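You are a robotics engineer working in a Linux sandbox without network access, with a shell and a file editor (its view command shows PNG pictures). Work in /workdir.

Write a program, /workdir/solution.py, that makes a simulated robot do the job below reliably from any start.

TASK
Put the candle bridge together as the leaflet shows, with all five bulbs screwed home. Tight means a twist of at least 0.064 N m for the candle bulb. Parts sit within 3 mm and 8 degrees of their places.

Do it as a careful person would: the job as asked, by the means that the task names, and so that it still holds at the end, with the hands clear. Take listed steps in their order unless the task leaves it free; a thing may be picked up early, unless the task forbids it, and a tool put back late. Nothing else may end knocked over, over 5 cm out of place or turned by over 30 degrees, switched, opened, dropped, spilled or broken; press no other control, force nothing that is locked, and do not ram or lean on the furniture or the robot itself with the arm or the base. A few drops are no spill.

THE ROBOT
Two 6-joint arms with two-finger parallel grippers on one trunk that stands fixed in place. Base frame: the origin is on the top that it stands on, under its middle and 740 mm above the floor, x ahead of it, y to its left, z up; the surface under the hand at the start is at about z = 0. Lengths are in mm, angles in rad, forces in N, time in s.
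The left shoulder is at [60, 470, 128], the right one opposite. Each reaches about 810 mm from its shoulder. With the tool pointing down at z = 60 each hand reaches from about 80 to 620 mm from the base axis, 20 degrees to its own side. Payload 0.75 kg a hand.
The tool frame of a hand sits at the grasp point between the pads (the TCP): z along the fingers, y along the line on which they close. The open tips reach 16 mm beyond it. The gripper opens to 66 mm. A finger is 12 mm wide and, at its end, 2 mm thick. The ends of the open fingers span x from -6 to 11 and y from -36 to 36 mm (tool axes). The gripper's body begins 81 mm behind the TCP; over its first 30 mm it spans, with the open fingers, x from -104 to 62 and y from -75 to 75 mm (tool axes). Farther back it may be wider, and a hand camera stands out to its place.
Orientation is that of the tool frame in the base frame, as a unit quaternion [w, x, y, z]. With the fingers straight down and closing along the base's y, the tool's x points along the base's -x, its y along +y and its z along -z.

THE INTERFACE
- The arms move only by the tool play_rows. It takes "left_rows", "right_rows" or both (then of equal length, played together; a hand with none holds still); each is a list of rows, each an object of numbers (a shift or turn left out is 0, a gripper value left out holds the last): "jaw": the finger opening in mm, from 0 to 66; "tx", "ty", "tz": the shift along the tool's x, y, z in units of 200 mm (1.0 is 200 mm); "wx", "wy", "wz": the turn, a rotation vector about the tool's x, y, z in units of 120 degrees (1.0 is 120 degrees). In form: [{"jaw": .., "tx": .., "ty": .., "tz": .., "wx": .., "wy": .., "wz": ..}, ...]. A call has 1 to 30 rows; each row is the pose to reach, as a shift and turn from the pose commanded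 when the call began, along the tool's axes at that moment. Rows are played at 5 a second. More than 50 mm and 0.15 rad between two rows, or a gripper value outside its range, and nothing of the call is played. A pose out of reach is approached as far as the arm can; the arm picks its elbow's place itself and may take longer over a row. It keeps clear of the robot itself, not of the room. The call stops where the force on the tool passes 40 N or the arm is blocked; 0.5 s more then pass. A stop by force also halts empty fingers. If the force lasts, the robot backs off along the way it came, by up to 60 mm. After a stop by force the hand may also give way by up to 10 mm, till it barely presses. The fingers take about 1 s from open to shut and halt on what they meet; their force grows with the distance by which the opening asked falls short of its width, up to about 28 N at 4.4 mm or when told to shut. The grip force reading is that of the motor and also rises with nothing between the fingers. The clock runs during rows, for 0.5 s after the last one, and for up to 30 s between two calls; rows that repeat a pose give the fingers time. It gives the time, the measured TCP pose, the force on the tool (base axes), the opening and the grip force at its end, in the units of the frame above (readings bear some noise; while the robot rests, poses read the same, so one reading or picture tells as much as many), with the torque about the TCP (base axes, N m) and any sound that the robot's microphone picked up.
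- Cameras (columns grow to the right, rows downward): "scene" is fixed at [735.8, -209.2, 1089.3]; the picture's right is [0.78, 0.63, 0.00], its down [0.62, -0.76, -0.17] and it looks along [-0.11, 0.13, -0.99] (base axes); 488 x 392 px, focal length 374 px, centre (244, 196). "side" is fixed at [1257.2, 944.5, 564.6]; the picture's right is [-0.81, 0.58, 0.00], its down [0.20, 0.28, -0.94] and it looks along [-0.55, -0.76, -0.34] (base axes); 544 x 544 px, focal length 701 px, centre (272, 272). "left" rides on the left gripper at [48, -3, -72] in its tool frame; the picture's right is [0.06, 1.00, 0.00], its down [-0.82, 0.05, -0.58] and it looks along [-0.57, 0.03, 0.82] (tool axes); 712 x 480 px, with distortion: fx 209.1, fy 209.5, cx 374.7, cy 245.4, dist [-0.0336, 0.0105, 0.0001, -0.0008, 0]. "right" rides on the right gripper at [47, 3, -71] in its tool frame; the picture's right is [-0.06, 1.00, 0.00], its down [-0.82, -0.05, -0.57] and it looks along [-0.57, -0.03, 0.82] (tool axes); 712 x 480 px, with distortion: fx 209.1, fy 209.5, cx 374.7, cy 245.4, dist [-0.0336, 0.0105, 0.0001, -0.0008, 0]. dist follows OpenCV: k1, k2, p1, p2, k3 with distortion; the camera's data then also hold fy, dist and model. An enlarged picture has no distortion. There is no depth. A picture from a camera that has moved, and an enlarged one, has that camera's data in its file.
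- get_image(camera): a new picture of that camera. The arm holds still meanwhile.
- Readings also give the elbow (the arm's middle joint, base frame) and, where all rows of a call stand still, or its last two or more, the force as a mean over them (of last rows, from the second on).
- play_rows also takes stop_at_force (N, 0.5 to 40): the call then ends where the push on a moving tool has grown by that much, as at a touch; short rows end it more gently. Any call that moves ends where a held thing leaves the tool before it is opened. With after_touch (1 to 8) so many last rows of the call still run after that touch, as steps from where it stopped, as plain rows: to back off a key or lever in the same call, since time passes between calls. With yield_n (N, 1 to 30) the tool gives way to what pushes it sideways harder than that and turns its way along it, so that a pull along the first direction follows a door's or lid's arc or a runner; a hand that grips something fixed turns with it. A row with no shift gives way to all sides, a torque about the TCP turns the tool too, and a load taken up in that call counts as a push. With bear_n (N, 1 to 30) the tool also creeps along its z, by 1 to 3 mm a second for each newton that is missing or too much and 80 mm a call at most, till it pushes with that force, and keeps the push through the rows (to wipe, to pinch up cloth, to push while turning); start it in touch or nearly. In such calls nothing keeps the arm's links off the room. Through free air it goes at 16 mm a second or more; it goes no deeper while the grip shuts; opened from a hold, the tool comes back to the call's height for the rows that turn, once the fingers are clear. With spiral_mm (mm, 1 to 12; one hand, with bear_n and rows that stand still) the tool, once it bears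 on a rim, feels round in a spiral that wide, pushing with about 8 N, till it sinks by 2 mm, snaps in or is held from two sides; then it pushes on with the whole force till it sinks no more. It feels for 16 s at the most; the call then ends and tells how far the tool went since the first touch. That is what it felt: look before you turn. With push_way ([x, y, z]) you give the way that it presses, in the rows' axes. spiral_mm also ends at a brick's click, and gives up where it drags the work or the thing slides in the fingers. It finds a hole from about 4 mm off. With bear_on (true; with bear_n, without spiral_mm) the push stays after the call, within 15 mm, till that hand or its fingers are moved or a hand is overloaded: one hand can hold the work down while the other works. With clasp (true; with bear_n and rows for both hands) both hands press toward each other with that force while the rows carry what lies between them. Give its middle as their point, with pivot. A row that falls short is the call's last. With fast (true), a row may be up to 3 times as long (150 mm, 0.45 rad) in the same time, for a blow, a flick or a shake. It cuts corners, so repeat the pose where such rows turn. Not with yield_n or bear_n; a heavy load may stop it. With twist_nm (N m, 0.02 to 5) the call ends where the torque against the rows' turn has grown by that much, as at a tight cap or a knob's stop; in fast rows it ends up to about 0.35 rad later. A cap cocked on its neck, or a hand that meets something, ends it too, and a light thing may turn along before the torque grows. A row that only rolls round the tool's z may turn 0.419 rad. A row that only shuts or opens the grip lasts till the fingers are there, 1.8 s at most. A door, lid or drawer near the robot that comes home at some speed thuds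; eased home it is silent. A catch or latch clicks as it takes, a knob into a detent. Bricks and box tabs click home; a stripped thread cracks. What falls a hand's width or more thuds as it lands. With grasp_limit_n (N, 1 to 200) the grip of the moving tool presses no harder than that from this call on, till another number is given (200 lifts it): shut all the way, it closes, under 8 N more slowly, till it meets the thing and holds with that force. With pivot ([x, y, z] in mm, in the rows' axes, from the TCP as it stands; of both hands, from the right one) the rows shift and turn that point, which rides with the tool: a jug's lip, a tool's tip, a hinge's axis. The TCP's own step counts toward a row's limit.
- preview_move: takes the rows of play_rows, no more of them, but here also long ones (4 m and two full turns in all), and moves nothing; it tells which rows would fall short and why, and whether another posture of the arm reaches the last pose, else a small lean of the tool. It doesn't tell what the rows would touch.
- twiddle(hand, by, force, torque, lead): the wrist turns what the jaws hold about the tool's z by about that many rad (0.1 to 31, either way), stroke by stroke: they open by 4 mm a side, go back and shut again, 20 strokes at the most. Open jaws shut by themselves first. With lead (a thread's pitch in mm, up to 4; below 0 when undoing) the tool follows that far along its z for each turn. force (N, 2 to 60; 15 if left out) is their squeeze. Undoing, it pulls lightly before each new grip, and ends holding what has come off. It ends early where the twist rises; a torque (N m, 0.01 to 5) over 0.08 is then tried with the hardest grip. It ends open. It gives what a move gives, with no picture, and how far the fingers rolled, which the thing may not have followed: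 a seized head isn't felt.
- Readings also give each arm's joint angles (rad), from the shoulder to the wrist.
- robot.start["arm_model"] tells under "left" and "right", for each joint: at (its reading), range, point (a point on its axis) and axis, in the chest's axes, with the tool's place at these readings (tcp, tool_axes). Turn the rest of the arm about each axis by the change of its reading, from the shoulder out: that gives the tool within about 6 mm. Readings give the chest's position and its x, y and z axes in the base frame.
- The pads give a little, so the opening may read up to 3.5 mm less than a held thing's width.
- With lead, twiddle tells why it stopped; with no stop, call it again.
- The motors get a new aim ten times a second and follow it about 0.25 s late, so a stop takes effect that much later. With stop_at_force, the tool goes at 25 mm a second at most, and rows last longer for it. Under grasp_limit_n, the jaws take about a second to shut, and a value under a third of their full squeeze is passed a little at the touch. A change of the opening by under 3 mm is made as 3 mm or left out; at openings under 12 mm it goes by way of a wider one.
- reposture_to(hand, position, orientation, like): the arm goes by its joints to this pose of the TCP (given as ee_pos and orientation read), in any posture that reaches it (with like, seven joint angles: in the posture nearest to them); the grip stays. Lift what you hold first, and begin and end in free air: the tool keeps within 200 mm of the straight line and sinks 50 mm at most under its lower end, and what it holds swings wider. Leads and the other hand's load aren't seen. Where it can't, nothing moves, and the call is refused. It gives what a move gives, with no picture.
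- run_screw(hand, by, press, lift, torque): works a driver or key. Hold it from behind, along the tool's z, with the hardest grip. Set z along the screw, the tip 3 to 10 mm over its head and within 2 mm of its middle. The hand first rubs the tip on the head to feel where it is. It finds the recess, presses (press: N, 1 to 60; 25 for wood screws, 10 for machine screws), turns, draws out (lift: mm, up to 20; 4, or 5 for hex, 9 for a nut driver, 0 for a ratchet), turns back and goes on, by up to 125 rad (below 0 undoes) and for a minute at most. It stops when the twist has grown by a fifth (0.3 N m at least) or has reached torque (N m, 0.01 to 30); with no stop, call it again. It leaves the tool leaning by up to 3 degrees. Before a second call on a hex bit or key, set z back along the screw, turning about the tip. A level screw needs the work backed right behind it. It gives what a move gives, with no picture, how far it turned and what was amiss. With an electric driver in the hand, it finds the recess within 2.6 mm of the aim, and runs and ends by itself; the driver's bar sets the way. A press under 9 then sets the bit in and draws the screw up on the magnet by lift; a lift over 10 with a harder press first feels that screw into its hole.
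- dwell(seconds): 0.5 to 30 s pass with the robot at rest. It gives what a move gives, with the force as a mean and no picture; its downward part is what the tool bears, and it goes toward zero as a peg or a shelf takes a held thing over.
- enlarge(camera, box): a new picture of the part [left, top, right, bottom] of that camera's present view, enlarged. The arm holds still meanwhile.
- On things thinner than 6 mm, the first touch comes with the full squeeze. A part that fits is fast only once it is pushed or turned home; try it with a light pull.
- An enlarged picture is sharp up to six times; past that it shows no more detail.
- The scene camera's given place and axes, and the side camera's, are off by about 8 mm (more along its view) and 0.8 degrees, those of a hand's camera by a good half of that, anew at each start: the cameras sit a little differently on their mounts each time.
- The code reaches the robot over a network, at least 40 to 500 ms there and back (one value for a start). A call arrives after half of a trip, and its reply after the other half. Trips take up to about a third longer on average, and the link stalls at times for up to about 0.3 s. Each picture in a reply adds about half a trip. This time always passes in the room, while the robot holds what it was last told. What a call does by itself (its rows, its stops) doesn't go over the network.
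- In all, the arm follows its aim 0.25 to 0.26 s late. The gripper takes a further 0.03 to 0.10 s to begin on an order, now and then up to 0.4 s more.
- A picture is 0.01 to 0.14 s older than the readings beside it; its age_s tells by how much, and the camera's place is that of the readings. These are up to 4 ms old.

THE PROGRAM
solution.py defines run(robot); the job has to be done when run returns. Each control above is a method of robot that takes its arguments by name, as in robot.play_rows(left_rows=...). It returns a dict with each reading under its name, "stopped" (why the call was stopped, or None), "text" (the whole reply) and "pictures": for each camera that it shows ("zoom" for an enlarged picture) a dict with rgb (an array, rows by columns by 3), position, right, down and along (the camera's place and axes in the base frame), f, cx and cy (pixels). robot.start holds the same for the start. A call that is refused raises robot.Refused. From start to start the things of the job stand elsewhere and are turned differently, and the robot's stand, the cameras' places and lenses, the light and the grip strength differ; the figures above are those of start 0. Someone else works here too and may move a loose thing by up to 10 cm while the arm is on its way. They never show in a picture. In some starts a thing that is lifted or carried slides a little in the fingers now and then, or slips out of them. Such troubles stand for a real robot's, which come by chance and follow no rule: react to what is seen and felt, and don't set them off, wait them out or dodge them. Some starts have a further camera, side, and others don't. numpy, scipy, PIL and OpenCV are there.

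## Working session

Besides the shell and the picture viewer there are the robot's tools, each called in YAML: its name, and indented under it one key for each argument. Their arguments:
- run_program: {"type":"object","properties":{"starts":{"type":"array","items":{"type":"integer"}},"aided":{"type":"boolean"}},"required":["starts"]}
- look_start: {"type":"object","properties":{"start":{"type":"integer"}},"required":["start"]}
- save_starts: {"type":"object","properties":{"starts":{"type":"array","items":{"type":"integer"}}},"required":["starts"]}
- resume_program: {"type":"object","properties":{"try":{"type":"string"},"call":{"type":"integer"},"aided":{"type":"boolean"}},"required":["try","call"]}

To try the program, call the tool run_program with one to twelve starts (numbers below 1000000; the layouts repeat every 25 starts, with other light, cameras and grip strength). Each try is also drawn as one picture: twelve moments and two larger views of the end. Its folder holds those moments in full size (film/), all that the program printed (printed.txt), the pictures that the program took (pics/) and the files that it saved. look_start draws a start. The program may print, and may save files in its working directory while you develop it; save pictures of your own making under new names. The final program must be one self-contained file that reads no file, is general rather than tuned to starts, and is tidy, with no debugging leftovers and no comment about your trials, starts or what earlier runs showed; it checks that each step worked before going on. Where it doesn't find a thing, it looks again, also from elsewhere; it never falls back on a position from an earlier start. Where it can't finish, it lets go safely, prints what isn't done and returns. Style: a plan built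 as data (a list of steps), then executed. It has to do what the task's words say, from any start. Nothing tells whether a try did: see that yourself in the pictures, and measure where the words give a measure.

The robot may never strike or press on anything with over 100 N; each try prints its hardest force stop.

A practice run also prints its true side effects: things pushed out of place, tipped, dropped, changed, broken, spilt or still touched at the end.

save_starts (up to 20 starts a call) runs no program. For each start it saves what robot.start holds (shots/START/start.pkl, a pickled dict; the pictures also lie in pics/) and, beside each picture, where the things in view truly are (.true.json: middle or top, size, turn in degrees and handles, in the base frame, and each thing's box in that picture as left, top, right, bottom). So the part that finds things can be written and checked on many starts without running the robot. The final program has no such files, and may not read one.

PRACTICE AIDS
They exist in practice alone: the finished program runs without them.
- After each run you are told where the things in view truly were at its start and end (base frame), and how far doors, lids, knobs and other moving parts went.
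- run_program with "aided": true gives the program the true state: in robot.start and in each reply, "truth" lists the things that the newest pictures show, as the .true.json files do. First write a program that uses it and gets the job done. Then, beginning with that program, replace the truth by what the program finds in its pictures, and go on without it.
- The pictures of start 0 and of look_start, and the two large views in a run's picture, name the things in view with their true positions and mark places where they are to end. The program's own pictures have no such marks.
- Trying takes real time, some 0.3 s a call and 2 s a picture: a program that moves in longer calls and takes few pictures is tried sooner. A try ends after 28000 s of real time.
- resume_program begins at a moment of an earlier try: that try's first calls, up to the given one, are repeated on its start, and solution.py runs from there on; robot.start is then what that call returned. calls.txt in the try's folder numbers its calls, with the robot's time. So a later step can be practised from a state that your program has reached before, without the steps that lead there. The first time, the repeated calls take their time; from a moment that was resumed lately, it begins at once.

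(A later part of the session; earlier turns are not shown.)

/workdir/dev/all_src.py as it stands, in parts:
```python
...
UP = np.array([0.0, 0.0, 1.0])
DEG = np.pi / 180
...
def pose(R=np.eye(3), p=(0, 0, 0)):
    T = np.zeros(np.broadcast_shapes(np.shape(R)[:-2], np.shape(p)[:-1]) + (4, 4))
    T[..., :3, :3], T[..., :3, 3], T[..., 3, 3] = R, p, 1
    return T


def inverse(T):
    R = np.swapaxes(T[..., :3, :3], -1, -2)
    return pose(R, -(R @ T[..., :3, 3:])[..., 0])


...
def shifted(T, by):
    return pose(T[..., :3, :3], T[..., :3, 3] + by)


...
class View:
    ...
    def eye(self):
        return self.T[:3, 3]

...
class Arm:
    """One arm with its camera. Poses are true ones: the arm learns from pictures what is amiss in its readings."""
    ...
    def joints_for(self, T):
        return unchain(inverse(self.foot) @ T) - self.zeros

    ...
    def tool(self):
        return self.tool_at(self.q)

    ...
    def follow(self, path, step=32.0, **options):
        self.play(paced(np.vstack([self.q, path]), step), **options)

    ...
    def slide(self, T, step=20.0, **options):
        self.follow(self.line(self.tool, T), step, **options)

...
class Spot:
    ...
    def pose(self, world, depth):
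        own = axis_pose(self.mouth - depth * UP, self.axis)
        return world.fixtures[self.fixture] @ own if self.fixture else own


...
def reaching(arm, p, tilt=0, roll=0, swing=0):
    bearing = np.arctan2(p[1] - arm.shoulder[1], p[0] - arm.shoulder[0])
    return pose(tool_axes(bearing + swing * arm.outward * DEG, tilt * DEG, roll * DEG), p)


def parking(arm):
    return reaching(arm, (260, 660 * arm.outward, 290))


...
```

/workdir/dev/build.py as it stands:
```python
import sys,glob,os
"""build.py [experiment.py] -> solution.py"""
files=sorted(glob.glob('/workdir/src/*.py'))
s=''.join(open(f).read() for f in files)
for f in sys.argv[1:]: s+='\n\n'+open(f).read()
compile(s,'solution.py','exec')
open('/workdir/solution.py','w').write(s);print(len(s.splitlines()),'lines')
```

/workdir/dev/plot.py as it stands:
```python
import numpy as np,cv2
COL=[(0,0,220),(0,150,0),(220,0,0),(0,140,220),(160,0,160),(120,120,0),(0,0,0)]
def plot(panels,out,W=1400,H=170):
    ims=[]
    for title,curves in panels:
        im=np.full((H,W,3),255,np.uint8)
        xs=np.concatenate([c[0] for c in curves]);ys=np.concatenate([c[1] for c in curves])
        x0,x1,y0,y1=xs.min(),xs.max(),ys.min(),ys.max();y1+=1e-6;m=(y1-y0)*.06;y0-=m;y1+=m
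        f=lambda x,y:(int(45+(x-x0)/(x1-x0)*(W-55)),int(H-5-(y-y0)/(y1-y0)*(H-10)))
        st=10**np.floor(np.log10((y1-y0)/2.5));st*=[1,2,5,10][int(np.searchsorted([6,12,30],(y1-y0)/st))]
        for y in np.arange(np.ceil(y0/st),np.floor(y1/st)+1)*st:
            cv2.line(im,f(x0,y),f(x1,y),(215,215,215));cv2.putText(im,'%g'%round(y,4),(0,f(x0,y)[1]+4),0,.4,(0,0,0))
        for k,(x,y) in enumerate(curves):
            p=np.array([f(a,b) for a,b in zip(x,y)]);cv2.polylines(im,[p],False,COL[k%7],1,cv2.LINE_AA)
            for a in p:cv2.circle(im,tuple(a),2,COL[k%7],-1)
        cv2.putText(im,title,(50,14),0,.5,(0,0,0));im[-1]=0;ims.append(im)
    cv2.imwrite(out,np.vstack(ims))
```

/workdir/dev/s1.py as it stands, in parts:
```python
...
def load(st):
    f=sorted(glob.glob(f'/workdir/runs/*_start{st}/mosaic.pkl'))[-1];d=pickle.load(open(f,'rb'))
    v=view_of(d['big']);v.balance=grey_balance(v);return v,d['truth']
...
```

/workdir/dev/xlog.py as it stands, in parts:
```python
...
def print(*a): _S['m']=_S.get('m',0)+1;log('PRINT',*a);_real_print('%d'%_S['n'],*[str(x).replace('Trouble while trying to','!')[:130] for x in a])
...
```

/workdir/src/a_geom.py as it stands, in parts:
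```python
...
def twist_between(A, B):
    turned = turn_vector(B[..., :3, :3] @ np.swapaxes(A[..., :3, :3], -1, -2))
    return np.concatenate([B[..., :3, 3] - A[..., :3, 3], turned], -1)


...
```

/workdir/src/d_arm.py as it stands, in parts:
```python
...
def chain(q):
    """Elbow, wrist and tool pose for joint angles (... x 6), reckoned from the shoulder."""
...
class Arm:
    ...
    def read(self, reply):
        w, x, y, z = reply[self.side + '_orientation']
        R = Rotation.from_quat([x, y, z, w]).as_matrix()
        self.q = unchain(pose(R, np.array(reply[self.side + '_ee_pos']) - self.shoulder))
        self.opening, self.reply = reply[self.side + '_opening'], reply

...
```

```bash
cd /workdir; cat runs/027_start0/log.txt
```

```text
tiny
  0.1   0.1  -0.1 |   0.2  -2.0  -2.7 |   0.4  -2.1   3.3  -0.4  -3.3  -2.3 |  -9.6   0.2   1.2 |   3.6  12.1   3.9
  0.3   0.2  -0.2 |   0.2  -2.0  -2.7 |   0.6  -2.9   4.6  -0.5  -3.7  -2.1 | -10.4  -0.6   1.3 |   1.6   7.7   5.9
  0.3   0.3  -0.4 |   0.2  -2.0  -2.7 |   0.7  -3.1   4.6  -0.5  -3.5  -1.9 |  -9.0   0.5   0.2 |   3.4   6.4   6.2
  0.4   0.4  -0.4 |   0.2  -2.0  -2.7 |   0.9  -3.4   5.1  -0.6  -3.6  -1.7 |  -7.5   0.0   0.9 |  -2.2   7.6   4.3
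  0.4   0.4  -0.5 |   0.2  -2.0  -2.7 |   1.1  -3.7   5.1  -0.7  -3.4  -1.6 |  -7.9   0.8   1.1 |   1.2   9.2   1.7
  0.5   0.6  -0.6 |   0.2  -2.0  -2.7 |   1.4  -4.2   5.5  -0.8  -3.3  -1.2 |  -7.2  -0.2   0.9 |  -0.0   6.3   5.5
  0.5   0.7  -0.8 |   0.2  -2.0  -2.7 |   1.6  -4.4   5.5  -0.9  -3.1  -1.1 |  -6.8  -0.3   0.6 |  -1.9   4.1   3.1
  0.5   0.7  -0.9 |  -2.0  -2.6  -4.1 |   0.7  -5.1   6.4   1.8  -3.9  -4.0 |  -5.5  -0.6   1.4 |  -0.2   5.6   3.4
  0.5   1.2  -1.1 |  -2.0  -2.6  -4.1 |   1.9  -5.2   5.9   1.3  -3.3  -2.8 |  -6.0  -0.1   0.8 |   1.2   7.7   5.0
  0.5   1.3  -1.2 |  -2.0  -2.6  -4.1 |   2.0  -5.4   5.9   1.2  -3.1  -2.7 |  -5.4  -0.5   1.1 |   0.6   5.6   5.2
z1
 -0.1   0.1  -0.2 |   0.8  -1.8  -0.2 |   0.7  -1.3   1.7  -1.1  -2.3   0.8 |  -3.7  -1.3   0.2 |  -2.6   7.7   0.1
 -0.1   1.5  -0.3 |   2.0  -1.2  -3.1 |   4.2  -0.9   0.7  -3.9  -1.1   1.9 |   2.0  -0.3   1.1 |  -4.6  -3.0  -0.1
 -0.4   1.6  -0.4 |   0.2  -2.0  -2.7 |   3.6  -0.5  -0.3  -1.8  -1.2   1.0 |   1.9  -0.6   0.2 |  -1.9   5.5   6.4
 -1.0   1.5  -0.4 |   1.2  -5.8  -5.7 |   3.9  -1.1   0.5  -3.0  -5.3  -1.2 |   0.3  -0.3  -0.6 |   3.0   9.9   7.4
 -1.4   1.7  -0.5 |   2.4  -7.8  -4.0 |   4.8  -1.3   0.8  -4.6  -7.3   1.7 |   3.0  -0.1  -0.5 |  -1.8   9.1   2.0
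 -2.7   1.5  -0.2 |   2.1 -12.1  -4.0 |   4.4   0.9  -2.3  -4.1 -10.8   1.3 |  -3.5  -0.9  -1.3 |  -1.2   9.8   5.0
 -2.9   1.7   0.0 |   1.0 -15.1  -4.6 |   4.2  -0.3   0.7  -2.7 -15.5   0.0 |  -2.4  -1.2  -1.1 |  -1.9   6.9   3.2
 -3.1   1.7   0.2 |   1.0 -15.1  -4.6 |   4.3   0.5  -0.2  -2.8 -15.5   0.2 |   2.0   0.0  -1.3 |  -1.1   6.9   5.0
 -2.9   1.7   0.2 |   1.0 -15.1  -4.6 |   4.3  -0.1   1.1  -2.8 -16.1   0.2 |   2.0  -0.3  -1.3 |  -6.8   4.7   1.0
 -3.5   1.8   0.4 |   2.1 -18.5  -6.7 |   4.9  -0.1   1.7  -4.3 -20.2  -0.9 |   0.3  -0.6  -1.9 |  -0.8  11.2   2.6
 -3.5   2.1   0.8 |   2.1 -18.5  -6.7 |   5.5   0.3   2.4  -4.6 -21.3  -0.3 |  -1.2   0.1  -2.1 |  -2.8   6.9   4.7
 -3.6   2.4   2.0 |   2.1 -18.5  -6.7 |   6.3   1.9   3.4  -4.9 -23.9   0.5 |  -3.3   0.0  -1.4 |  -0.6   5.6   2.5
 -3.8   2.5   2.4 |   0.3 -19.3  -6.3 |   5.6   2.6   3.6  -2.7 -25.5  -0.4 |   0.5   0.2  -1.8 |  -1.1   8.4   5.0
 -3.6   2.5   4.0 |   2.1 -18.5  -6.7 |   6.5   4.5   5.6  -5.0 -28.6   0.8 |  -0.0  -0.3  -1.5 |  -4.5   6.9  -2.3
 -3.1   2.3   6.0 |   2.1 -18.5  -6.7 |   6.2   5.3  11.4  -4.9 -35.2   0.4 |  -2.8  -0.5  -1.9 |  -1.4   9.1   2.9
 -2.9   2.4   6.4 |   1.4 -16.7  -6.5 |   6.0   6.2  10.9  -4.0 -33.8   0.1 |  -0.5   0.1  -0.7 |   1.3   0.0   2.7
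 -2.9   2.5   6.4 |   1.4 -16.7  -6.5 |   6.2   6.5  10.4  -4.0 -33.7   0.3 |   0.8  -0.4  -1.1 |  -3.1   7.7  -0.7
 -3.8   2.8   7.1 |   0.6 -21.3  -9.1 |   6.5   7.2  11.7  -3.3 -40.2  -2.2 |  -1.4  -0.7  -1.7 |  -2.2  12.6   3.3
z1r1
  0.8  -0.1   2.1 |   1.0   2.6  -0.2 |   0.3   1.9   3.8  -1.2  -3.1   0.4 |  -0.2   0.3  -2.7 |  -2.5   8.4   2.3
  0.5  -0.1   3.4 |   1.0   2.6  -0.2 |   0.2   4.9   3.0  -1.2  -5.3   0.3 |  -0.6  -0.6  -2.0 |   2.1  11.4   2.3
  0.3  -0.1   4.1 |  -0.8   1.8   0.2 |  -0.5   6.1   3.0   1.0  -7.3  -0.6 |  -0.7   0.1  -1.7 |  -2.2   7.7   1.1
  0.7   0.1   5.3 |  -1.6   3.6   0.4 |  -0.5   7.5   4.7   1.9  -8.6  -0.8 |   0.5  -0.4  -2.1 |  -2.4  11.9   1.2
  0.2   0.2   5.7 |  -0.8   1.8   0.2 |   0.1   8.4   4.1   0.8 -10.8  -0.0 |  -1.3   0.1  -1.7 |  -5.5   8.3  -0.7
  0.5   0.4   6.8 |  -0.8   1.8   0.2 |   0.6   8.9   7.1   0.6 -14.2   0.4 |   0.8  -0.7  -1.5 |  -0.2   5.7   0.1
  0.5   0.5   7.0 |   0.4   4.8   0.7 |   1.2  11.4   3.2  -1.0  -9.8   2.2 |   1.1  -0.2  -0.9 |  -3.6  10.4   1.7
  0.7   0.4   8.8 |  -0.4   6.5   0.9 |   0.7  14.7   3.3   0.1 -11.4   1.5 |   2.6   0.1  -0.6 |   0.6   7.1  -1.4
  0.7   0.4   8.9 |  -0.4   6.5   0.9 |   0.8  14.9   3.3  -0.0 -11.6   1.6 |   1.9  -0.8  -1.6 |  -1.1   6.9   5.0
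  0.6   0.5  10.8 |  -0.4   6.5   0.9 |   1.1  17.8   4.6  -0.1 -15.8   1.9 |   2.2  -0.4  -0.5 |  -1.1   7.1  -1.7
z.05
  0.1   0.2   1.1 |  -1.2   2.0  -1.6 |  -0.1   2.6  -1.2   1.3   0.6  -2.1 |   4.3  -0.0  -1.0 |   0.5   3.6  -0.2
  0.0   0.3   1.1 |   1.8   0.8  -0.4 |   1.4   2.0   0.1  -2.5  -1.3   1.7 |  -0.0   0.0  -1.7 |  -1.8  14.1   0.9
  0.1   0.3   1.3 |   1.8   0.8  -0.4 |   1.4   1.9   0.8  -2.5  -2.0   1.7 |   0.5   0.3  -1.0 |  -1.7   6.3   1.9
  0.1   0.3   1.5 |   1.8   0.8  -0.4 |   1.4   2.4   0.7  -2.5  -2.4   1.7 |  -0.4  -0.7  -1.0 |  -0.9  11.2   2.6
  0.1   0.4   1.6 |   1.8   0.8  -0.4 |   1.7   2.4   1.1  -2.7  -2.7   2.1 |   0.1  -1.2  -1.2 |  -2.7   9.0   3.5
 -0.5   0.4   1.9 |   0.6  -2.2  -1.0 |   1.1   3.0   1.0  -1.1  -6.2   0.4 |  -1.6  -0.7  -1.7 |  -4.1  11.9   0.8
 -0.4   0.4   2.2 |   0.6  -2.2  -1.0 |   1.1   2.9   2.2  -1.1  -7.3   0.4 |  -1.8  -0.7  -1.3 |  -4.9  10.4   2.3
 -0.1   0.4   2.4 |   1.8   0.8  -0.4 |   1.8   4.2   0.3  -2.7  -3.8   2.2 |   3.8  -0.8  -0.4 |  -2.4  -4.3  -2.2
 -0.0   0.4   2.5 |   1.8   0.8  -0.4 |   1.8   4.2   0.7  -2.7  -4.1   2.2 |   4.4   0.3  -1.0 |  -3.3  -7.9   0.5
 -0.1   0.5   2.6 |   1.8   0.8  -0.4 |   1.9   4.5   0.6  -2.8  -4.3   2.3 |   1.8  -0.5  -0.3 |  -3.4  -1.5  -0.6
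x.5
 -0.2   0.1   0.1 |  -1.2  -3.0  -0.6 |  -0.4  -1.4   2.9   1.5  -4.5  -1.4 |  -2.1   0.7  -0.1 |  -0.7   2.1  -3.0
 -0.0   0.1   0.3 |  -0.6  -0.2  -2.6 |   0.0   0.3   0.6   0.6  -1.1  -2.8 |  -2.4  -1.3  -0.8 |  -1.7  -0.1   3.0
 -0.0   0.1   0.6 |  -0.6  -0.2  -2.6 |   0.0   0.8   0.5   0.6  -1.5  -2.8 |  -1.3  -0.3  -0.1 |  -4.9   4.1  -3.2
  2.0   0.2   3.5 |  -0.2   4.5  -1.8 |   0.3   1.2  10.3   0.1  -6.9  -1.6 |  -5.4  -0.2  -0.8 |  -1.5   5.5   4.0
  2.6   0.5   4.3 |  -0.2   4.5  -1.8 |   0.9  -0.2  15.7  -0.2 -11.0  -0.9 |  -5.4   0.6  -0.3 |  -2.7   4.1   1.3
  2.9   0.5   4.6 |  -1.4   6.5  -3.4 |   0.4   0.6  15.2   1.3  -9.4  -3.6 |  -6.0  -0.5  -0.4 |  -0.4   8.4   3.5
  5.2   0.4   7.5 |  -1.2  10.9  -3.5 |   0.4  -0.0  27.0   1.0 -16.1  -3.5 |  -6.2  -0.6   1.2 |   1.4   7.2  -2.9
  5.3   0.5   7.6 |  -1.2  10.9  -3.5 |   0.6  -0.3  27.8   0.9 -16.6  -3.3 |  -6.2  -0.3   1.0 |   1.8   7.1   1.3
  5.8   0.3   8.2 |  -1.2  10.9  -3.5 |   0.1  -1.3  32.0   1.1 -19.8  -3.8 |  -6.9   0.4   0.3 |   2.7   7.1   3.2
  6.0   0.3   8.1 |  -1.2  10.9  -3.5 |   0.1  -1.9  32.9   1.1 -20.1  -3.8 |  -5.8   0.0   1.6 |  -1.1   5.6   1.6
  7.0   0.4   9.1 |  -0.8  15.6  -2.8 |   0.5  -0.6  33.9   0.5 -17.7  -2.5 |  -7.8   0.1   1.3 |   2.0  12.8   2.4
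  7.0   0.5   9.1 |  -0.8  15.6  -2.8 |   0.7  -0.9  34.3   0.4 -17.8  -2.3 |  -8.8  -0.1   0.6 |  -2.6   6.3  -3.2
  8.5   0.2  10.4 |  -1.6  17.4  -2.6 |  -0.2  -2.6  42.5   1.7 -22.5  -3.5 | -10.1  -0.2   2.2 |   0.1   8.5   1.1
  9.2   0.4  10.6 |   0.2  18.2  -3.0 |   0.9  -4.3  46.6  -0.8 -24.1  -1.9 | -10.0   0.3   1.3 |   3.3   9.4  -3.7
ry
  0.1   0.0  -0.1 |  -0.0  -0.0   0.0 |   0.0  -0.5   0.5  -0.0   0.1   0.0 |  -8.6  -0.6   2.5 |   3.0   8.6   0.8
  0.2   0.0  -0.2 |   0.0  -0.0   0.0 |   0.0  -1.1   1.3  -0.0  -0.2   0.0 |  -9.1   0.1   1.5 |   1.1   7.8   1.7
  0.3   0.0  -0.4 |  -0.0  -0.0  -0.0 |   0.0  -1.6   1.8  -0.0  -0.2   0.0 |  -7.9   0.3   1.9 |   2.5  10.0   3.2
  0.4   0.0  -0.5 |   0.0  -0.0  -0.0 |   0.0  -2.2   2.3  -0.0  -0.1   0.1 |  -7.5  -0.4   1.4 |  -0.0   9.9   1.1
  0.2   0.0  -0.5 |  -1.8  -0.8   0.4 |  -0.7  -2.2   2.2   2.3  -0.8  -1.2 |  -3.1  -0.7   1.3 |  -0.4  -0.0  -0.9
  0.2   0.0  -0.6 |  -1.8  -0.8   0.4 |  -0.7  -2.1   1.8   2.3  -0.4  -1.2 |  -3.7   0.5   0.6 |  -0.1  -2.2   1.2
  0.0   0.2  -1.0 |  -1.0  -2.6   0.2 |  -0.1  -3.3   2.8   1.1  -2.0  -0.3 |  -8.1  -0.0   0.6 |   3.3   3.0   0.7
  0.3   0.2  -1.0 |  -1.8  -0.8   0.4 |  -0.4  -3.2   2.4   2.1   0.0  -0.8 | -10.3   0.4   2.3 |   3.5   2.2   2.8
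  0.3   0.2  -1.0 |  -1.8  -0.8   0.4 |  -0.4  -3.2   2.4   2.1   0.0  -0.8 |  -8.0  -1.5   1.3 |  -0.6   9.2   1.4
  0.4   0.2  -1.2 |  -1.8  -0.8   0.4 |  -0.4  -3.7   2.9   2.1   0.1  -0.8 |  -7.8  -0.4   1.6 |   2.7   5.8  -0.2
  1.8  -0.4  -3.4 |  -1.0   6.3  -1.7 |  -1.2  -7.0   1.2   1.5  12.1  -3.4 |   5.7   0.3   0.5 |  -2.3  -7.2   1.0
  1.6  -0.4  -3.7 |   0.8   7.1  -2.1 |  -0.6  -6.1  -1.6  -0.7  14.9  -2.4 |   1.2  -0.5   0.7 |   0.8   4.4  -8.1
  1.3  -0.5  -3.8 |   1.6   5.3  -2.2 |  -0.3  -6.3  -1.6  -1.7  13.2  -1.9 |   1.4  -0.5  -0.1 |  -2.2  -2.2  -0.1
  1.1  -0.4  -3.9 |   1.6   5.3  -2.2 |  -0.1  -6.0  -2.7  -1.7  14.0  -1.7 |   2.4  -0.5   0.6 |  -0.5  -7.1  -1.9
  1.1  -0.3  -4.1 |   1.6   5.3  -2.2 |   0.0  -6.2  -3.0  -1.8  14.5  -1.5 |   3.1  -0.7   1.4 |  -5.6  -5.8  -6.2
  1.1  -0.2  -4.4 |   1.6   5.3  -2.2 |   0.3  -6.7  -2.9  -1.9  15.0  -1.2 |  -0.4  -0.1   0.7 |  -0.2   7.2  -6.5
  1.1  -0.2  -4.5 |   1.6   5.3  -2.2 |   0.3  -6.7  -3.3  -1.9  15.3  -1.2 |   5.6   0.5  -0.5 |   0.1  -1.4  -3.3
  0.9  -0.2  -4.6 |   0.6   2.7  -2.0 |  -0.1  -8.0  -1.3  -0.6  12.0  -1.9 |   6.2  -0.6   0.5 |  -0.1 -10.6  -3.2
rz
  0.7   0.7   0.0 |  -2.2   5.7   1.3 |   0.5   1.7  -3.2   2.1   7.2   1.0 |   4.9   0.4  -0.2 |   2.4  -4.1  -2.1
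  0.8   0.7  -0.4 |  -3.0   7.5   1.5 |   0.2   2.0  -5.1   3.1  10.6   0.5 |   2.2   0.8   0.1 |   2.7   5.8  -0.1
  0.6   0.7  -0.4 |  -2.2   5.7   1.3 |   0.5   1.3  -3.8   2.1   8.3   1.0 |   2.7   0.3   0.1 |   4.4   3.8  -1.9
  0.3   0.5  -0.8 |  -2.2   5.7   1.3 |   0.2   1.9  -6.4   2.2  10.3   0.7 |   3.0   0.5   0.5 |   0.2   3.6  -4.5
  0.2   0.4  -0.9 |  -2.2   5.7   1.3 |   0.0   2.2  -7.2   2.3  10.8   0.5 |  -0.1  -0.6   0.1 |   1.7   5.0  -0.8
  0.2   0.4  -1.0 |  -2.2   5.7   1.3 |   0.0   2.2  -7.6   2.3  11.1   0.5 |  -0.7  -0.1  -0.0 |  -0.1   4.9   2.2
 -0.3   0.4  -1.0 |  -2.0   2.7   6.9 |   0.1   1.6  -6.6   2.2   7.6   6.1 |  -3.0   0.3   0.7 |  -0.0  10.7  -7.6
 -0.6   0.4  -0.9 |  -1.3   0.9   6.7 |   0.4   1.5  -6.1   1.2   5.6   6.6 |  -0.8   1.0   0.7 |  -2.6   9.2  -6.5
 -0.6   0.4  -0.9 |  -3.0   0.1   7.1 |  -0.4   0.9  -5.0   3.5   4.3   5.4 |   0.3   0.1   0.4 |  -1.9   2.2  -5.7
 -0.5   0.4  -1.0 |  -3.8   1.9   7.3 |  -0.7   1.6  -6.7   4.4   6.9   5.0 |   3.7  -0.8  -1.2 |  -1.2  -6.3  -5.0
 -0.6   0.4  -1.2 |  -3.8   1.9   7.3 |  -0.7   1.7  -7.4   4.4   7.6   5.0 |   0.5  -0.0  -0.0 |   0.4   9.3  -6.7
 -0.6   0.5  -1.1 |  -3.8   1.9   7.3 |  -0.6   2.0  -7.8   4.4   7.8   5.1 |  -0.4  -0.1   0.3 |  -2.6   7.7  -3.2
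 -0.7   0.5  -1.2 |  -3.0   0.1   7.1 |  -0.3   0.7  -5.7   3.4   5.2   5.6 |  -0.5  -0.0   1.3 |  -2.9   6.3  -4.2
  0.4   0.4  -1.4 |  -2.5   6.7  12.4 |  -0.2   1.5  -7.8   2.8  13.0  11.1 |   5.3  -0.3   0.7 |   3.7  -5.4  -6.0
z2r6
 -1.3   0.1  -0.2 |   0.4  -6.5  -0.9 |   0.4  -0.2  -0.3  -0.6  -6.1  -0.3 |   0.5  -0.5  -0.7 |   6.7   7.5  -8.5
 -1.6   0.1  -0.1 |  -1.4  -7.3  -0.5 |  -0.4   0.3  -0.9   1.7  -6.8  -1.5 |   1.5   0.3  -0.3 |   4.8  11.6  -5.4
 -1.5   0.1   1.4 |   0.9  -6.3   1.7 |   0.7   2.8  -0.1  -1.3  -8.9   2.8 |   6.1  -0.5  -0.9 |  -2.9   7.8  -4.1
 -2.6   0.1   4.0 |  -0.3  -9.3   1.1 |   0.2   8.3  -1.4   0.2 -16.2   1.2 |   5.6   0.5  -1.7 |   4.5   0.9  -2.0
 -2.6   0.1   5.2 |  -1.0  -7.5   1.3 |  -0.2  11.6  -3.3   1.2 -15.8   0.6 |   4.2   0.5  -1.9 |   5.6   8.0  -2.5
 -4.0  -0.0   6.2 |  -1.3 -11.9   1.3 |  -0.6  14.8  -5.6   1.6 -21.0   0.1 |   1.0   0.6  -1.4 |   0.9   6.4  -2.6
 -4.1   0.2   7.2 |  -1.7 -16.6   0.6 |  -0.3  13.2   0.8   1.9 -30.6  -0.5 |  -0.3   0.0  -2.6 |   1.5  12.1  -0.6
 -3.7   0.2   9.6 |  -1.3 -11.9   1.3 |  -0.1  18.8  -1.1   1.4 -29.6   0.7 |   1.3  -0.4  -1.2 |   0.8   9.3  -2.5
 -3.8   0.1  12.1 |  -0.9 -12.0   3.1 |  -0.1  22.6   0.5   1.0 -35.1   2.5 |   2.1  -0.4  -1.6 |  -0.2   8.5  -3.2
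 -4.1   0.0  14.3 |  -0.9 -12.0   3.1 |  -0.2  26.8   0.3   1.1 -39.1   2.4 |   1.5  -0.3  -2.0 |   4.1   5.9  -4.1
```

```bash
cd /workdir/dev; cat > y5.py <<'E'
import pickle,numpy as np,cv2,sys
exec(open('/workdir/src/a_geom.py').read());exec(open('/workdir/src/d_arm.py').read());exec(open('plot.py').read())
def jac(q):
    T=chain(q)[2];return (twist_between(T,chain(q+1e-5*np.eye(6))[2])/1e-5).T
P=[[] for k in range(6)];Q=[[] for k in range(6)];x0=0
for run in ('025_start0','025_start3'):
    D=pickle.load(open('/workdir/runs/%s/D.pkl'%run,'rb'))
    tau=np.array([jac(d[4]).T@np.r_[np.array(d[6])/1000,d[7]] for d in D]);lag=np.array([d[3]-d[4] for d in D])*1000
    x=np.arange(len(D))+x0;x0+=len(D)+5
    for k in range(6): P[k]+=[(x,-tau[:,k])]
    dq=np.diff(np.array([d[4] for d in D]),axis=0,prepend=[D[0][4]])*1000
    for k in (1,2): Q[k]+=[(x,np.clip(dq[:,k],-10,10))]
plot([('tau%d'%k,P[k]) for k in range(6)]+[('dq%d'%k,Q[k]) for k in (1,2)],'/workdir/m.png',1800,150)
E
python3 y5.py
```

```text
(no output)
```

View /workdir/m.png

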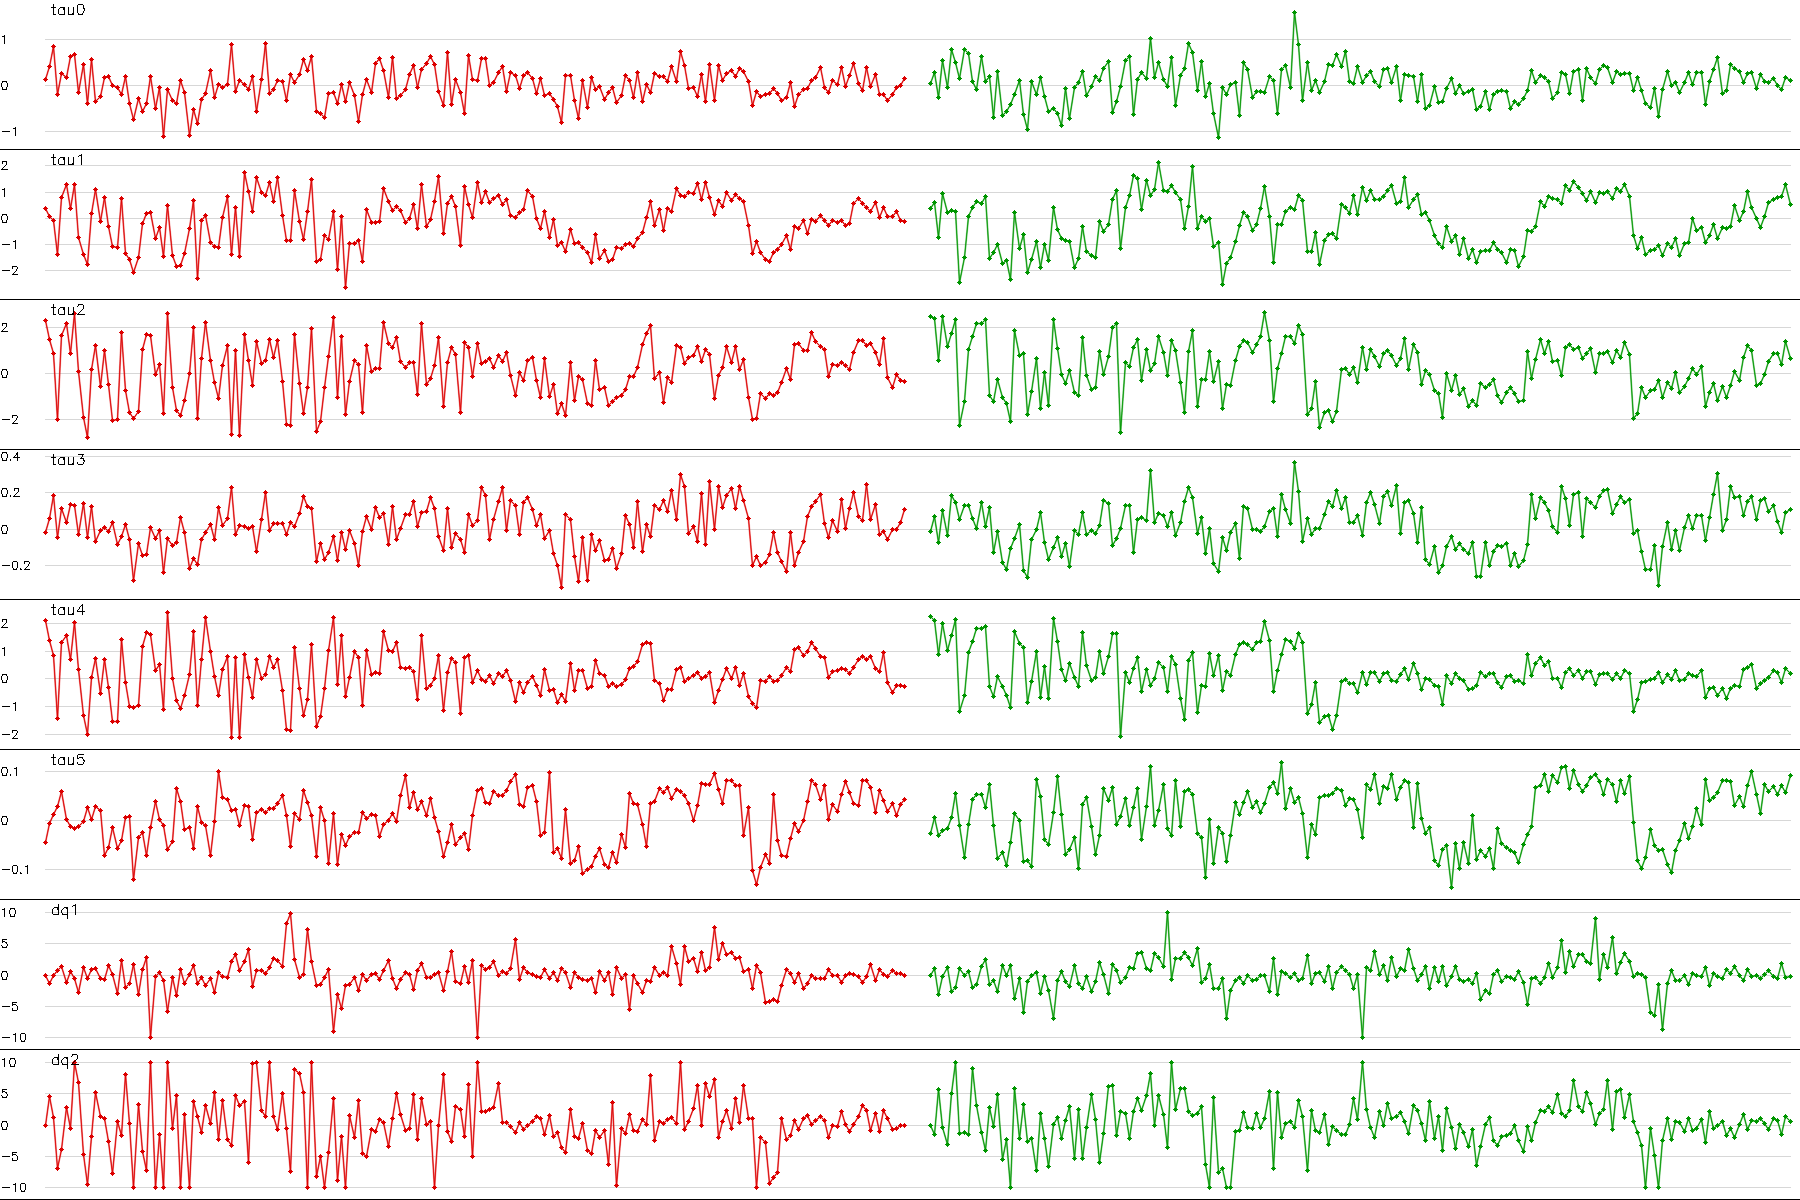

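```bash
cd /workdir/dev; cat > x14.py <<'E'
import pickle
def run(robot):
    arms={s:Arm(robot,s) for s in('left','right')};D=[]
    for s in arms: arms[s].follow(arms[s].joints_for(parking(arms[s]))[None])
    a=arms['right'];T=reaching(a,(424,-80,250),25,0,0)
    a.follow(a.joints_for(shifted(T,40*UP))[None]);a.slide(T);F=open('log.txt','w');a.read(robot.dwell(seconds=20))
    f=lambda x:' '.join('%5.1f'%v for v in x);W=.001/(120*DEG);Z=1/200
    for name,key,rows,n in (('rz1','wz',[W,W,W],30),('rz via','wz',[-24*W,W,W,W],22),('rz via30','wz',[-40*W,-40*W,W,W,W],14),('rz3','wz',[3*W]*3,12),('z.1','tz',[.1*Z]*3,25)):
        T0=a.tool;j0=np.array(a.reply['right_joint angles']);print(name,file=F)
        for v in range(n):
            a.read(robot.play_rows(right_rows=[{key:x} for x in rows]));t=twist_between(pose(),inverse(T0)@a.tool);R=a.tool[:3,:3]
            print(f(t[:3]),'|',' '.join('%3d'%x for x in np.round((a.reply['right_joint angles']-j0)*1000)[[0,1,3,4,5,6]]),'|',f(R.T@a.reply['right_force']),'|',f(R.T@a.reply['right_torque']*100),file=F,flush=True)
E
python3 build.py x14.py
```

```text
2342 lines
```

run_program:
  starts: [0]

```text
start 0: the program ran to its end; ended at 204 s after 108 calls; force stops 0; side effects: none; picture: runs/028_start0/film.png
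truly, at the start (base frame, mm): candle bridge middle [460.0, 0.0, 79.0], turned 90.0 degrees; drip cup middle [662.0, -250.0, 15.0], turned 31.0 degrees; candle sleeve middle [343.0, -444.0, 10.0], turned 150.0 degrees; drip cup middle [584.0, -248.0, 14.0], turned 147.0 degrees; candle sleeve middle [579.0, -375.0, 42.0], turned 90.0 degrees; drip cup middle [515.0, -300.0, 18.0], turned 90.0 degrees; candle sleeve middle [480.0, -230.0, 28.0], turned -3.0 degrees; drip cup middle [423.0, -284.0, 18.0], turned -152.0 degrees; candle sleeve middle [423.0, -350.0, 42.0], turned 176.0 degrees; drip cup middle [309.0, -228.0, 6.0], turned -8.0 degrees; candle sleeve middle [314.0, -366.0, 30.0], turned 178.0 degrees; wooden tree middle [582.0, 207.0, 24.0], turned 65.0 degrees; wooden tree middle [561.0, 294.0, 32.0], turned 88.0 degrees; wooden tree middle [532.0, 209.0, 9.0], turned -2.0 degrees; wooden tree middle [601.0, 244.0, 24.0], turned -101.0 degrees; candle bulb middle [642.0, 209.0, 9.0], turned 1.0 degrees
truly, at the end (base frame, mm): candle bridge middle [460.0, 0.0, 79.0], turned 90.0 degrees; drip cup middle [662.0, -250.0, 15.0], turned 31.0 degrees; candle sleeve middle [343.0, -444.0, 10.0], turned 150.0 degrees; drip cup middle [584.0, -248.0, 14.0], turned 147.0 degrees; candle sleeve middle [579.0, -375.0, 42.0], turned 90.0 degrees; drip cup middle [515.0, -300.0, 18.0], turned 90.0 degrees; candle sleeve middle [480.0, -230.0, 28.0], turned -3.0 degrees; drip cup middle [423.0, -284.0, 18.0], turned -152.0 degrees; candle sleeve middle [423.0, -350.0, 42.0], turned 176.0 degrees; drip cup middle [309.0, -228.0, 6.0], turned -8.0 degrees; candle sleeve middle [314.0, -366.0, 30.0], turned 178.0 degrees; wooden tree middle [582.0, 207.0, 24.0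], turned 65.0 degrees; wooden tree middle [561.0, 294.0, 32.0], turned 88.0 degrees; wooden tree middle [532.0, 209.0, 9.0], turned -2.0 degrees; wooden tree middle [601.0, 244.0, 24.0], turned -101.0 degrees; candle bulb middle [642.0, 209.0, 9.0], turned 1.0 degrees
```

```bash
cd /workdir; cat runs/028_start0/log.txt | sed 's/  */ /g'
```

```text
rz1
 0.4 0.2 -0.2 | 0 0 0 0 1 0 | 0.5 -0.1 1.4 | -3.1 -6.6 8.0
 0.2 0.2 -0.3 | 0 0 0 0 1 0 | 1.0 -0.5 1.4 | -2.6 -8.0 5.6
 0.2 0.3 -0.6 | 0 0 0 0 1 0 | -0.7 0.0 1.3 | -2.3 -8.7 7.7
 0.1 0.4 -0.9 | 0 -2 0 -2 1 0 | 2.3 -0.5 0.9 | -4.6 -4.5 3.2
 0.1 0.4 -1.1 | 2 -2 -2 -2 1 0 | 2.7 -1.1 1.2 | -6.0 -5.2 1.7
 -0.1 0.7 -1.4 | 2 -2 -2 -2 3 0 | 3.2 -0.0 0.8 | -3.8 -8.0 2.9
 -0.5 0.7 -1.7 | 2 -2 -2 -2 3 0 | 0.5 0.1 1.0 | 3.5 -1.2 -6.0
 -0.7 0.9 -1.9 | 2 -2 -4 -2 1 2 | -0.2 -0.9 0.2 | 3.7 5.9 -8.3
 -0.9 1.0 -1.9 | 2 -2 -4 -2 1 2 | -3.2 -0.6 1.0 | 0.5 11.5 -7.9
 -0.7 2.0 -1.8 | 4 -2 -4 -2 1 6 | -2.1 -1.1 0.5 | -2.5 6.4 -6.5
 -0.8 2.1 -1.8 | 5 -2 -4 -2 1 6 | -2.4 -0.5 0.1 | 1.0 3.8 -9.3
 -0.8 2.3 -1.9 | 5 -2 -2 -2 1 6 | -1.6 -0.1 0.1 | 2.3 2.3 -6.6
 -0.8 2.3 -2.0 | 5 -2 -2 -2 1 6 | 2.6 -0.1 1.1 | 6.4 -1.2 -3.0
 -0.9 2.5 -2.2 | 5 -2 -4 -2 1 6 | 2.2 -0.0 0.8 | 1.2 -4.9 -2.8
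 -1.1 2.8 -2.3 | 5 -2 -4 -2 1 6 | -0.0 -0.1 0.8 | 3.4 7.9 -0.4
 -2.2 2.6 -2.3 | 5 -2 -4 -2 -6 12 | -5.8 -0.3 0.1 | -0.5 9.3 -5.2
 -2.1 2.7 -2.2 | 5 -2 -4 -2 -6 12 | -4.3 -0.9 -0.3 | -1.8 10.7 -4.6
 -2.0 2.8 -2.1 | 5 -4 -2 -2 -6 12 | -3.9 0.1 -0.4 | -5.2 10.6 -5.2
 -1.9 2.7 -2.2 | 5 -4 -2 -2 -6 16 | -1.5 -0.8 0.8 | -3.0 -0.0 -3.0
 -2.2 2.8 -2.2 | 5 -4 -2 -2 -7 16 | -4.9 0.0 0.6 | -4.0 7.1 -8.0
 -1.9 2.8 -1.4 | 7 -4 2 -3 -9 16 | -6.7 -0.6 -0.4 | -4.7 10.5 -1.0
 -1.7 2.9 -1.5 | 7 -4 2 -3 -9 16 | -3.0 -0.4 1.3 | -2.6 -6.4 -1.0
 -1.6 2.9 -1.6 | 7 -4 2 -3 -9 16 | -3.8 -0.6 0.8 | -7.2 -3.0 -2.2
 -1.6 3.0 -1.6 | 7 -4 2 -3 -9 16 | -2.4 0.1 0.8 | -3.7 4.8 0.7
 -0.8 3.2 -1.9 | 7 -4 2 -3 -6 23 | 0.5 -0.2 -0.1 | -0.9 -7.6 -10.7
 -0.7 3.3 -2.0 | 7 -5 2 -3 -6 23 | -3.9 -0.7 0.8 | 3.2 2.2 -1.5
 -0.7 3.3 -2.0 | 7 -5 3 -3 -6 23 | -2.6 0.0 -0.0 | -1.3 0.0 -2.7
 -0.7 3.3 -2.0 | 7 -5 3 -3 -6 23 | -2.9 -0.4 0.4 | -4.7 2.9 -6.6
 -0.7 3.3 -2.0 | 7 -5 3 -3 -6 23 | -3.0 -0.2 -0.0 | -0.5 2.9 -7.5
 -0.6 3.4 -2.0 | 7 -5 3 -3 -6 23 | -0.4 -0.8 -0.5 | -2.3 8.5 -4.4
rz via
 0.2 -0.2 1.4 | 0 0 6 0 -7 5 | -7.1 0.4 0.3 | -4.0 11.3 -4.6
 1.4 0.1 1.5 | 0 0 6 1 0 3 | -0.7 -0.3 0.8 | -4.2 -1.4 -5.8
 1.3 -0.4 1.2 | 0 0 6 -2 0 9 | 4.8 -0.3 1.0 | 0.7 -0.7 -3.6
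 0.8 0.1 0.5 | 0 0 4 0 2 2 | 4.2 -1.4 0.7 | 2.7 -4.1 -7.9
 0.6 -0.3 0.1 | 0 0 2 -2 2 7 | 4.9 -0.9 0.0 | 1.3 -1.3 -7.2
 0.5 -0.2 -0.0 | 0 0 0 -2 2 7 | 1.7 -0.6 0.9 | -0.3 10.7 -5.3
 0.3 0.1 -0.2 | 2 0 0 -2 2 5 | 2.4 -1.2 0.6 | 7.2 7.3 -7.7
 0.8 0.1 -1.1 | 2 0 -1 0 9 10 | 6.1 0.0 1.4 | -3.1 -6.3 -5.3
 -0.4 0.7 -1.3 | 2 0 -3 1 4 9 | -1.5 -0.0 0.2 | 1.4 7.8 -1.7
 -0.8 1.1 -0.8 | 2 0 -1 3 -1 7 | -5.4 0.9 -0.1 | -3.7 5.0 -5.9
 -0.5 0.7 -0.7 | 2 0 -1 1 -1 16 | -3.2 -0.3 0.8 | -6.4 4.3 -3.5
 -0.2 0.5 -0.9 | 2 -2 -1 1 2 14 | -1.0 -0.0 0.5 | 0.2 2.2 -4.5
 -0.4 0.2 -0.9 | 2 -2 -1 0 2 21 | 2.5 -1.1 -0.3 | 3.0 0.1 -6.9
 -1.8 0.6 -2.7 | 2 -2 -7 0 4 17 | -2.7 -0.1 -0.8 | 4.9 12.1 -4.3
 -1.9 0.9 -1.9 | 2 -2 -5 1 -1 21 | -3.8 -0.5 0.8 | -1.3 2.9 -2.6
 -1.8 0.6 -1.8 | 2 -2 -3 0 -1 24 | 0.9 0.0 -0.4 | -4.3 3.0 -5.7
 -1.8 0.8 -1.8 | 2 -2 -3 0 -1 23 | 0.3 -0.5 -0.2 | -0.6 9.2 0.5
 -1.7 0.8 -1.7 | 2 -2 -3 0 -1 21 | -0.4 -0.5 -0.1 | 3.2 -0.6 -8.2
 -1.7 0.6 -1.7 | 2 -2 -3 0 -1 23 | -1.4 -0.1 -0.1 | 3.4 10.0 -5.9
 -1.6 0.5 -1.7 | 2 -2 -3 -2 -1 24 | -2.7 -0.3 -0.5 | 4.2 -4.2 -4.3
 -1.4 0.6 -1.7 | 2 -2 -3 0 0 24 | 2.1 0.5 1.2 | -3.2 -6.3 -5.2
 -0.7 0.7 -1.8 | 2 -2 -3 0 6 30 | 2.5 -0.1 -0.1 | -1.8 -8.4 -3.8
rz via30
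 -0.6 0.3 -0.0 | 0 0 -2 0 -4 -6 | 2.5 0.3 1.4 | -1.1 -6.2 -7.3
 0.5 0.4 -0.2 | 0 0 -2 1 1 -4 | 2.7 -1.1 -0.3 | -4.7 -2.8 -0.1
 -0.7 0.3 0.9 | 0 0 2 0 -9 -2 | -4.3 -0.1 -1.1 | 2.2 5.7 -5.3
 0.1 0.1 1.1 | 0 0 3 -2 -6 -2 | -0.1 -0.6 0.4 | 0.4 1.5 -2.4
 -0.4 0.2 1.1 | 0 0 3 0 -7 0 | 0.8 -0.2 0.5 | 4.0 -2.0 -6.4
 0.9 0.5 0.5 | 0 0 2 0 0 0 | 3.0 -0.4 0.2 | -2.0 11.5 -7.6
 0.0 0.6 0.3 | 0 0 0 1 -4 1 | 0.5 -0.7 0.3 | -3.6 -0.6 -6.0
 -0.7 0.2 -0.6 | 0 0 -2 0 -4 5 | 3.5 -0.8 -0.0 | 0.5 -4.8 -7.0
 -0.0 0.4 -0.5 | 0 0 -2 1 0 3 | 2.2 0.4 0.1 | -3.8 -10.4 -6.2
 -0.1 0.4 -0.5 | 0 2 -2 1 1 3 | -3.2 0.3 -0.9 | 2.3 11.4 -5.2
 -0.6 0.5 1.6 | 0 2 3 0 -13 3 | -5.4 0.4 -0.8 | 3.5 10.0 -9.2
 0.7 -0.1 1.4 | 0 0 5 0 -6 12 | -0.7 -0.7 -0.5 | -2.1 10.7 -3.1
 1.5 0.4 1.2 | 0 0 3 0 0 8 | 6.6 -0.6 0.6 | -3.1 5.1 -5.0
 0.7 0.3 -0.1 | 0 0 -2 0 3 12 | 5.5 -0.7 0.7 | -1.8 -6.9 -7.1
rz3
 -0.1 0.1 -0.1 | 0 2 0 0 0 0 | 4.9 -1.2 0.4 | 0.6 -4.8 -7.0
 -2.0 0.3 0.2 | 0 2 0 0 -12 5 | -0.7 0.1 0.1 | -3.7 -3.4 -2.8
 -2.0 0.3 0.3 | 0 2 2 0 -12 5 | -4.4 0.5 0.0 | 3.0 10.6 -5.5
 -1.7 0.2 0.3 | 0 0 2 0 -12 7 | 1.4 0.0 0.4 | 6.6 -7.1 -8.9
 -1.9 0.1 0.2 | 0 0 2 0 -12 9 | 1.4 -0.5 0.6 | 5.7 -8.6 -4.1
 -1.9 0.1 0.5 | 0 2 2 0 -12 10 | -6.2 0.4 -0.8 | 4.4 12.0 -6.1
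 -0.3 0.1 0.7 | 0 0 4 1 -5 14 | -1.5 0.4 -0.4 | 2.7 9.3 -9.8
 -0.4 0.1 0.7 | 0 0 4 1 -7 14 | -2.1 -0.3 -0.1 | 3.4 9.9 -6.8
 -0.2 -0.2 0.7 | 0 0 4 0 -5 28 | 1.6 0.1 -0.1 | -5.6 -6.0 -6.5
 -0.2 -0.2 0.7 | 0 0 4 0 -5 28 | 0.7 0.3 1.3 | -5.1 -8.1 -6.8
 0.2 -0.3 0.4 | 0 0 2 0 -3 30 | 5.7 -0.7 0.2 | -8.1 -4.4 -5.3
 -1.5 -0.3 0.4 | 0 2 2 0 -12 35 | -3.5 0.1 -0.1 | 2.8 7.7 -6.5
z.1
 0.2 -0.0 0.0 | 0 -2 0 0 0 0 | -3.2 -0.4 -1.1 | -0.0 7.2 -7.4
 -0.1 0.0 0.2 | 0 -2 2 0 -2 2 | -6.1 -0.4 -1.0 | -2.8 10.2 -3.7
 0.1 0.1 0.3 | 0 -2 2 0 -2 2 | -4.4 -0.2 -0.3 | -0.8 8.7 -5.9
 0.3 0.0 0.4 | 0 -2 2 0 -2 2 | -3.6 -0.4 0.5 | -0.5 5.8 -5.0
 -0.0 0.1 0.8 | 0 -2 3 0 -2 2 | -0.7 -0.1 -0.5 | -0.0 7.2 -4.1
 -0.0 0.1 0.8 | 0 -2 3 0 -2 3 | -1.3 -0.3 0.7 | -3.0 7.3 -3.8
 -0.2 0.1 1.0 | 0 -2 3 0 -4 3 | -6.1 0.1 -0.4 | -1.1 6.5 -1.4
 0.1 0.1 1.1 | 0 -2 5 0 -4 3 | -5.7 0.9 0.2 | 3.2 7.6 -2.3
 0.2 0.1 1.1 | 0 -2 5 0 -4 3 | -2.7 -0.1 0.2 | -2.0 -0.5 -5.7
 0.2 0.0 1.1 | 0 -2 5 0 -5 3 | -5.5 -0.0 0.5 | -1.6 12.2 -3.1
 0.3 0.1 1.3 | 0 -2 7 0 -5 3 | -3.3 -0.2 0.0 | -1.7 0.2 -3.6
 0.4 0.1 1.2 | 0 -2 7 0 -5 3 | 0.6 -1.1 -0.0 | -2.5 -5.5 -1.3
 0.5 0.2 1.2 | 0 -2 7 0 -5 3 | 2.1 -0.1 0.2 | -1.8 -8.3 -6.2
 0.4 0.1 1.1 | 0 -2 7 0 -4 3 | 1.2 -0.4 0.1 | -2.6 -6.9 -1.3
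 0.4 0.1 1.1 | 0 -2 7 0 -4 3 | 1.3 -0.9 -0.5 | -1.4 -2.8 0.6
 0.4 0.1 1.1 | 0 -2 5 0 -4 3 | 1.0 0.1 0.1 | -4.3 -4.7 -0.4
 0.4 0.1 1.1 | 0 -2 5 0 -4 3 | 0.5 -0.2 0.7 | 0.8 0.0 -4.8
 0.3 0.2 1.1 | 0 -2 5 0 -4 3 | -1.8 0.4 0.5 | -0.3 2.9 -0.9
 0.3 0.2 1.1 | 0 -2 5 0 -4 3 | -2.0 0.3 -0.3 | -0.9 7.2 -2.6
 0.4 0.2 1.1 | 0 -2 7 0 -4 3 | -1.0 0.2 -0.7 | -0.3 8.5 1.7
 0.4 0.2 1.2 | 0 -2 7 0 -4 3 | -1.2 -0.5 -0.9 | 2.1 3.5 -7.5
 0.4 0.2 1.2 | 2 -2 7 0 -5 3 | -1.4 -0.4 -0.5 | 1.7 7.0 -0.5
 0.5 0.2 1.3 | 2 -2 7 -2 -5 3 | -1.4 -1.0 0.5 | 0.8 7.1 -2.3
 0.5 0.2 1.4 | 2 -2 7 -2 -5 3 | -1.0 0.6 -1.4 | 1.2 5.7 -4.7
 0.5 0.2 1.4 | 2 -2 7 -2 -5 3 | -1.8 -0.7 -0.3 | 0.1 12.1 -6.1
```

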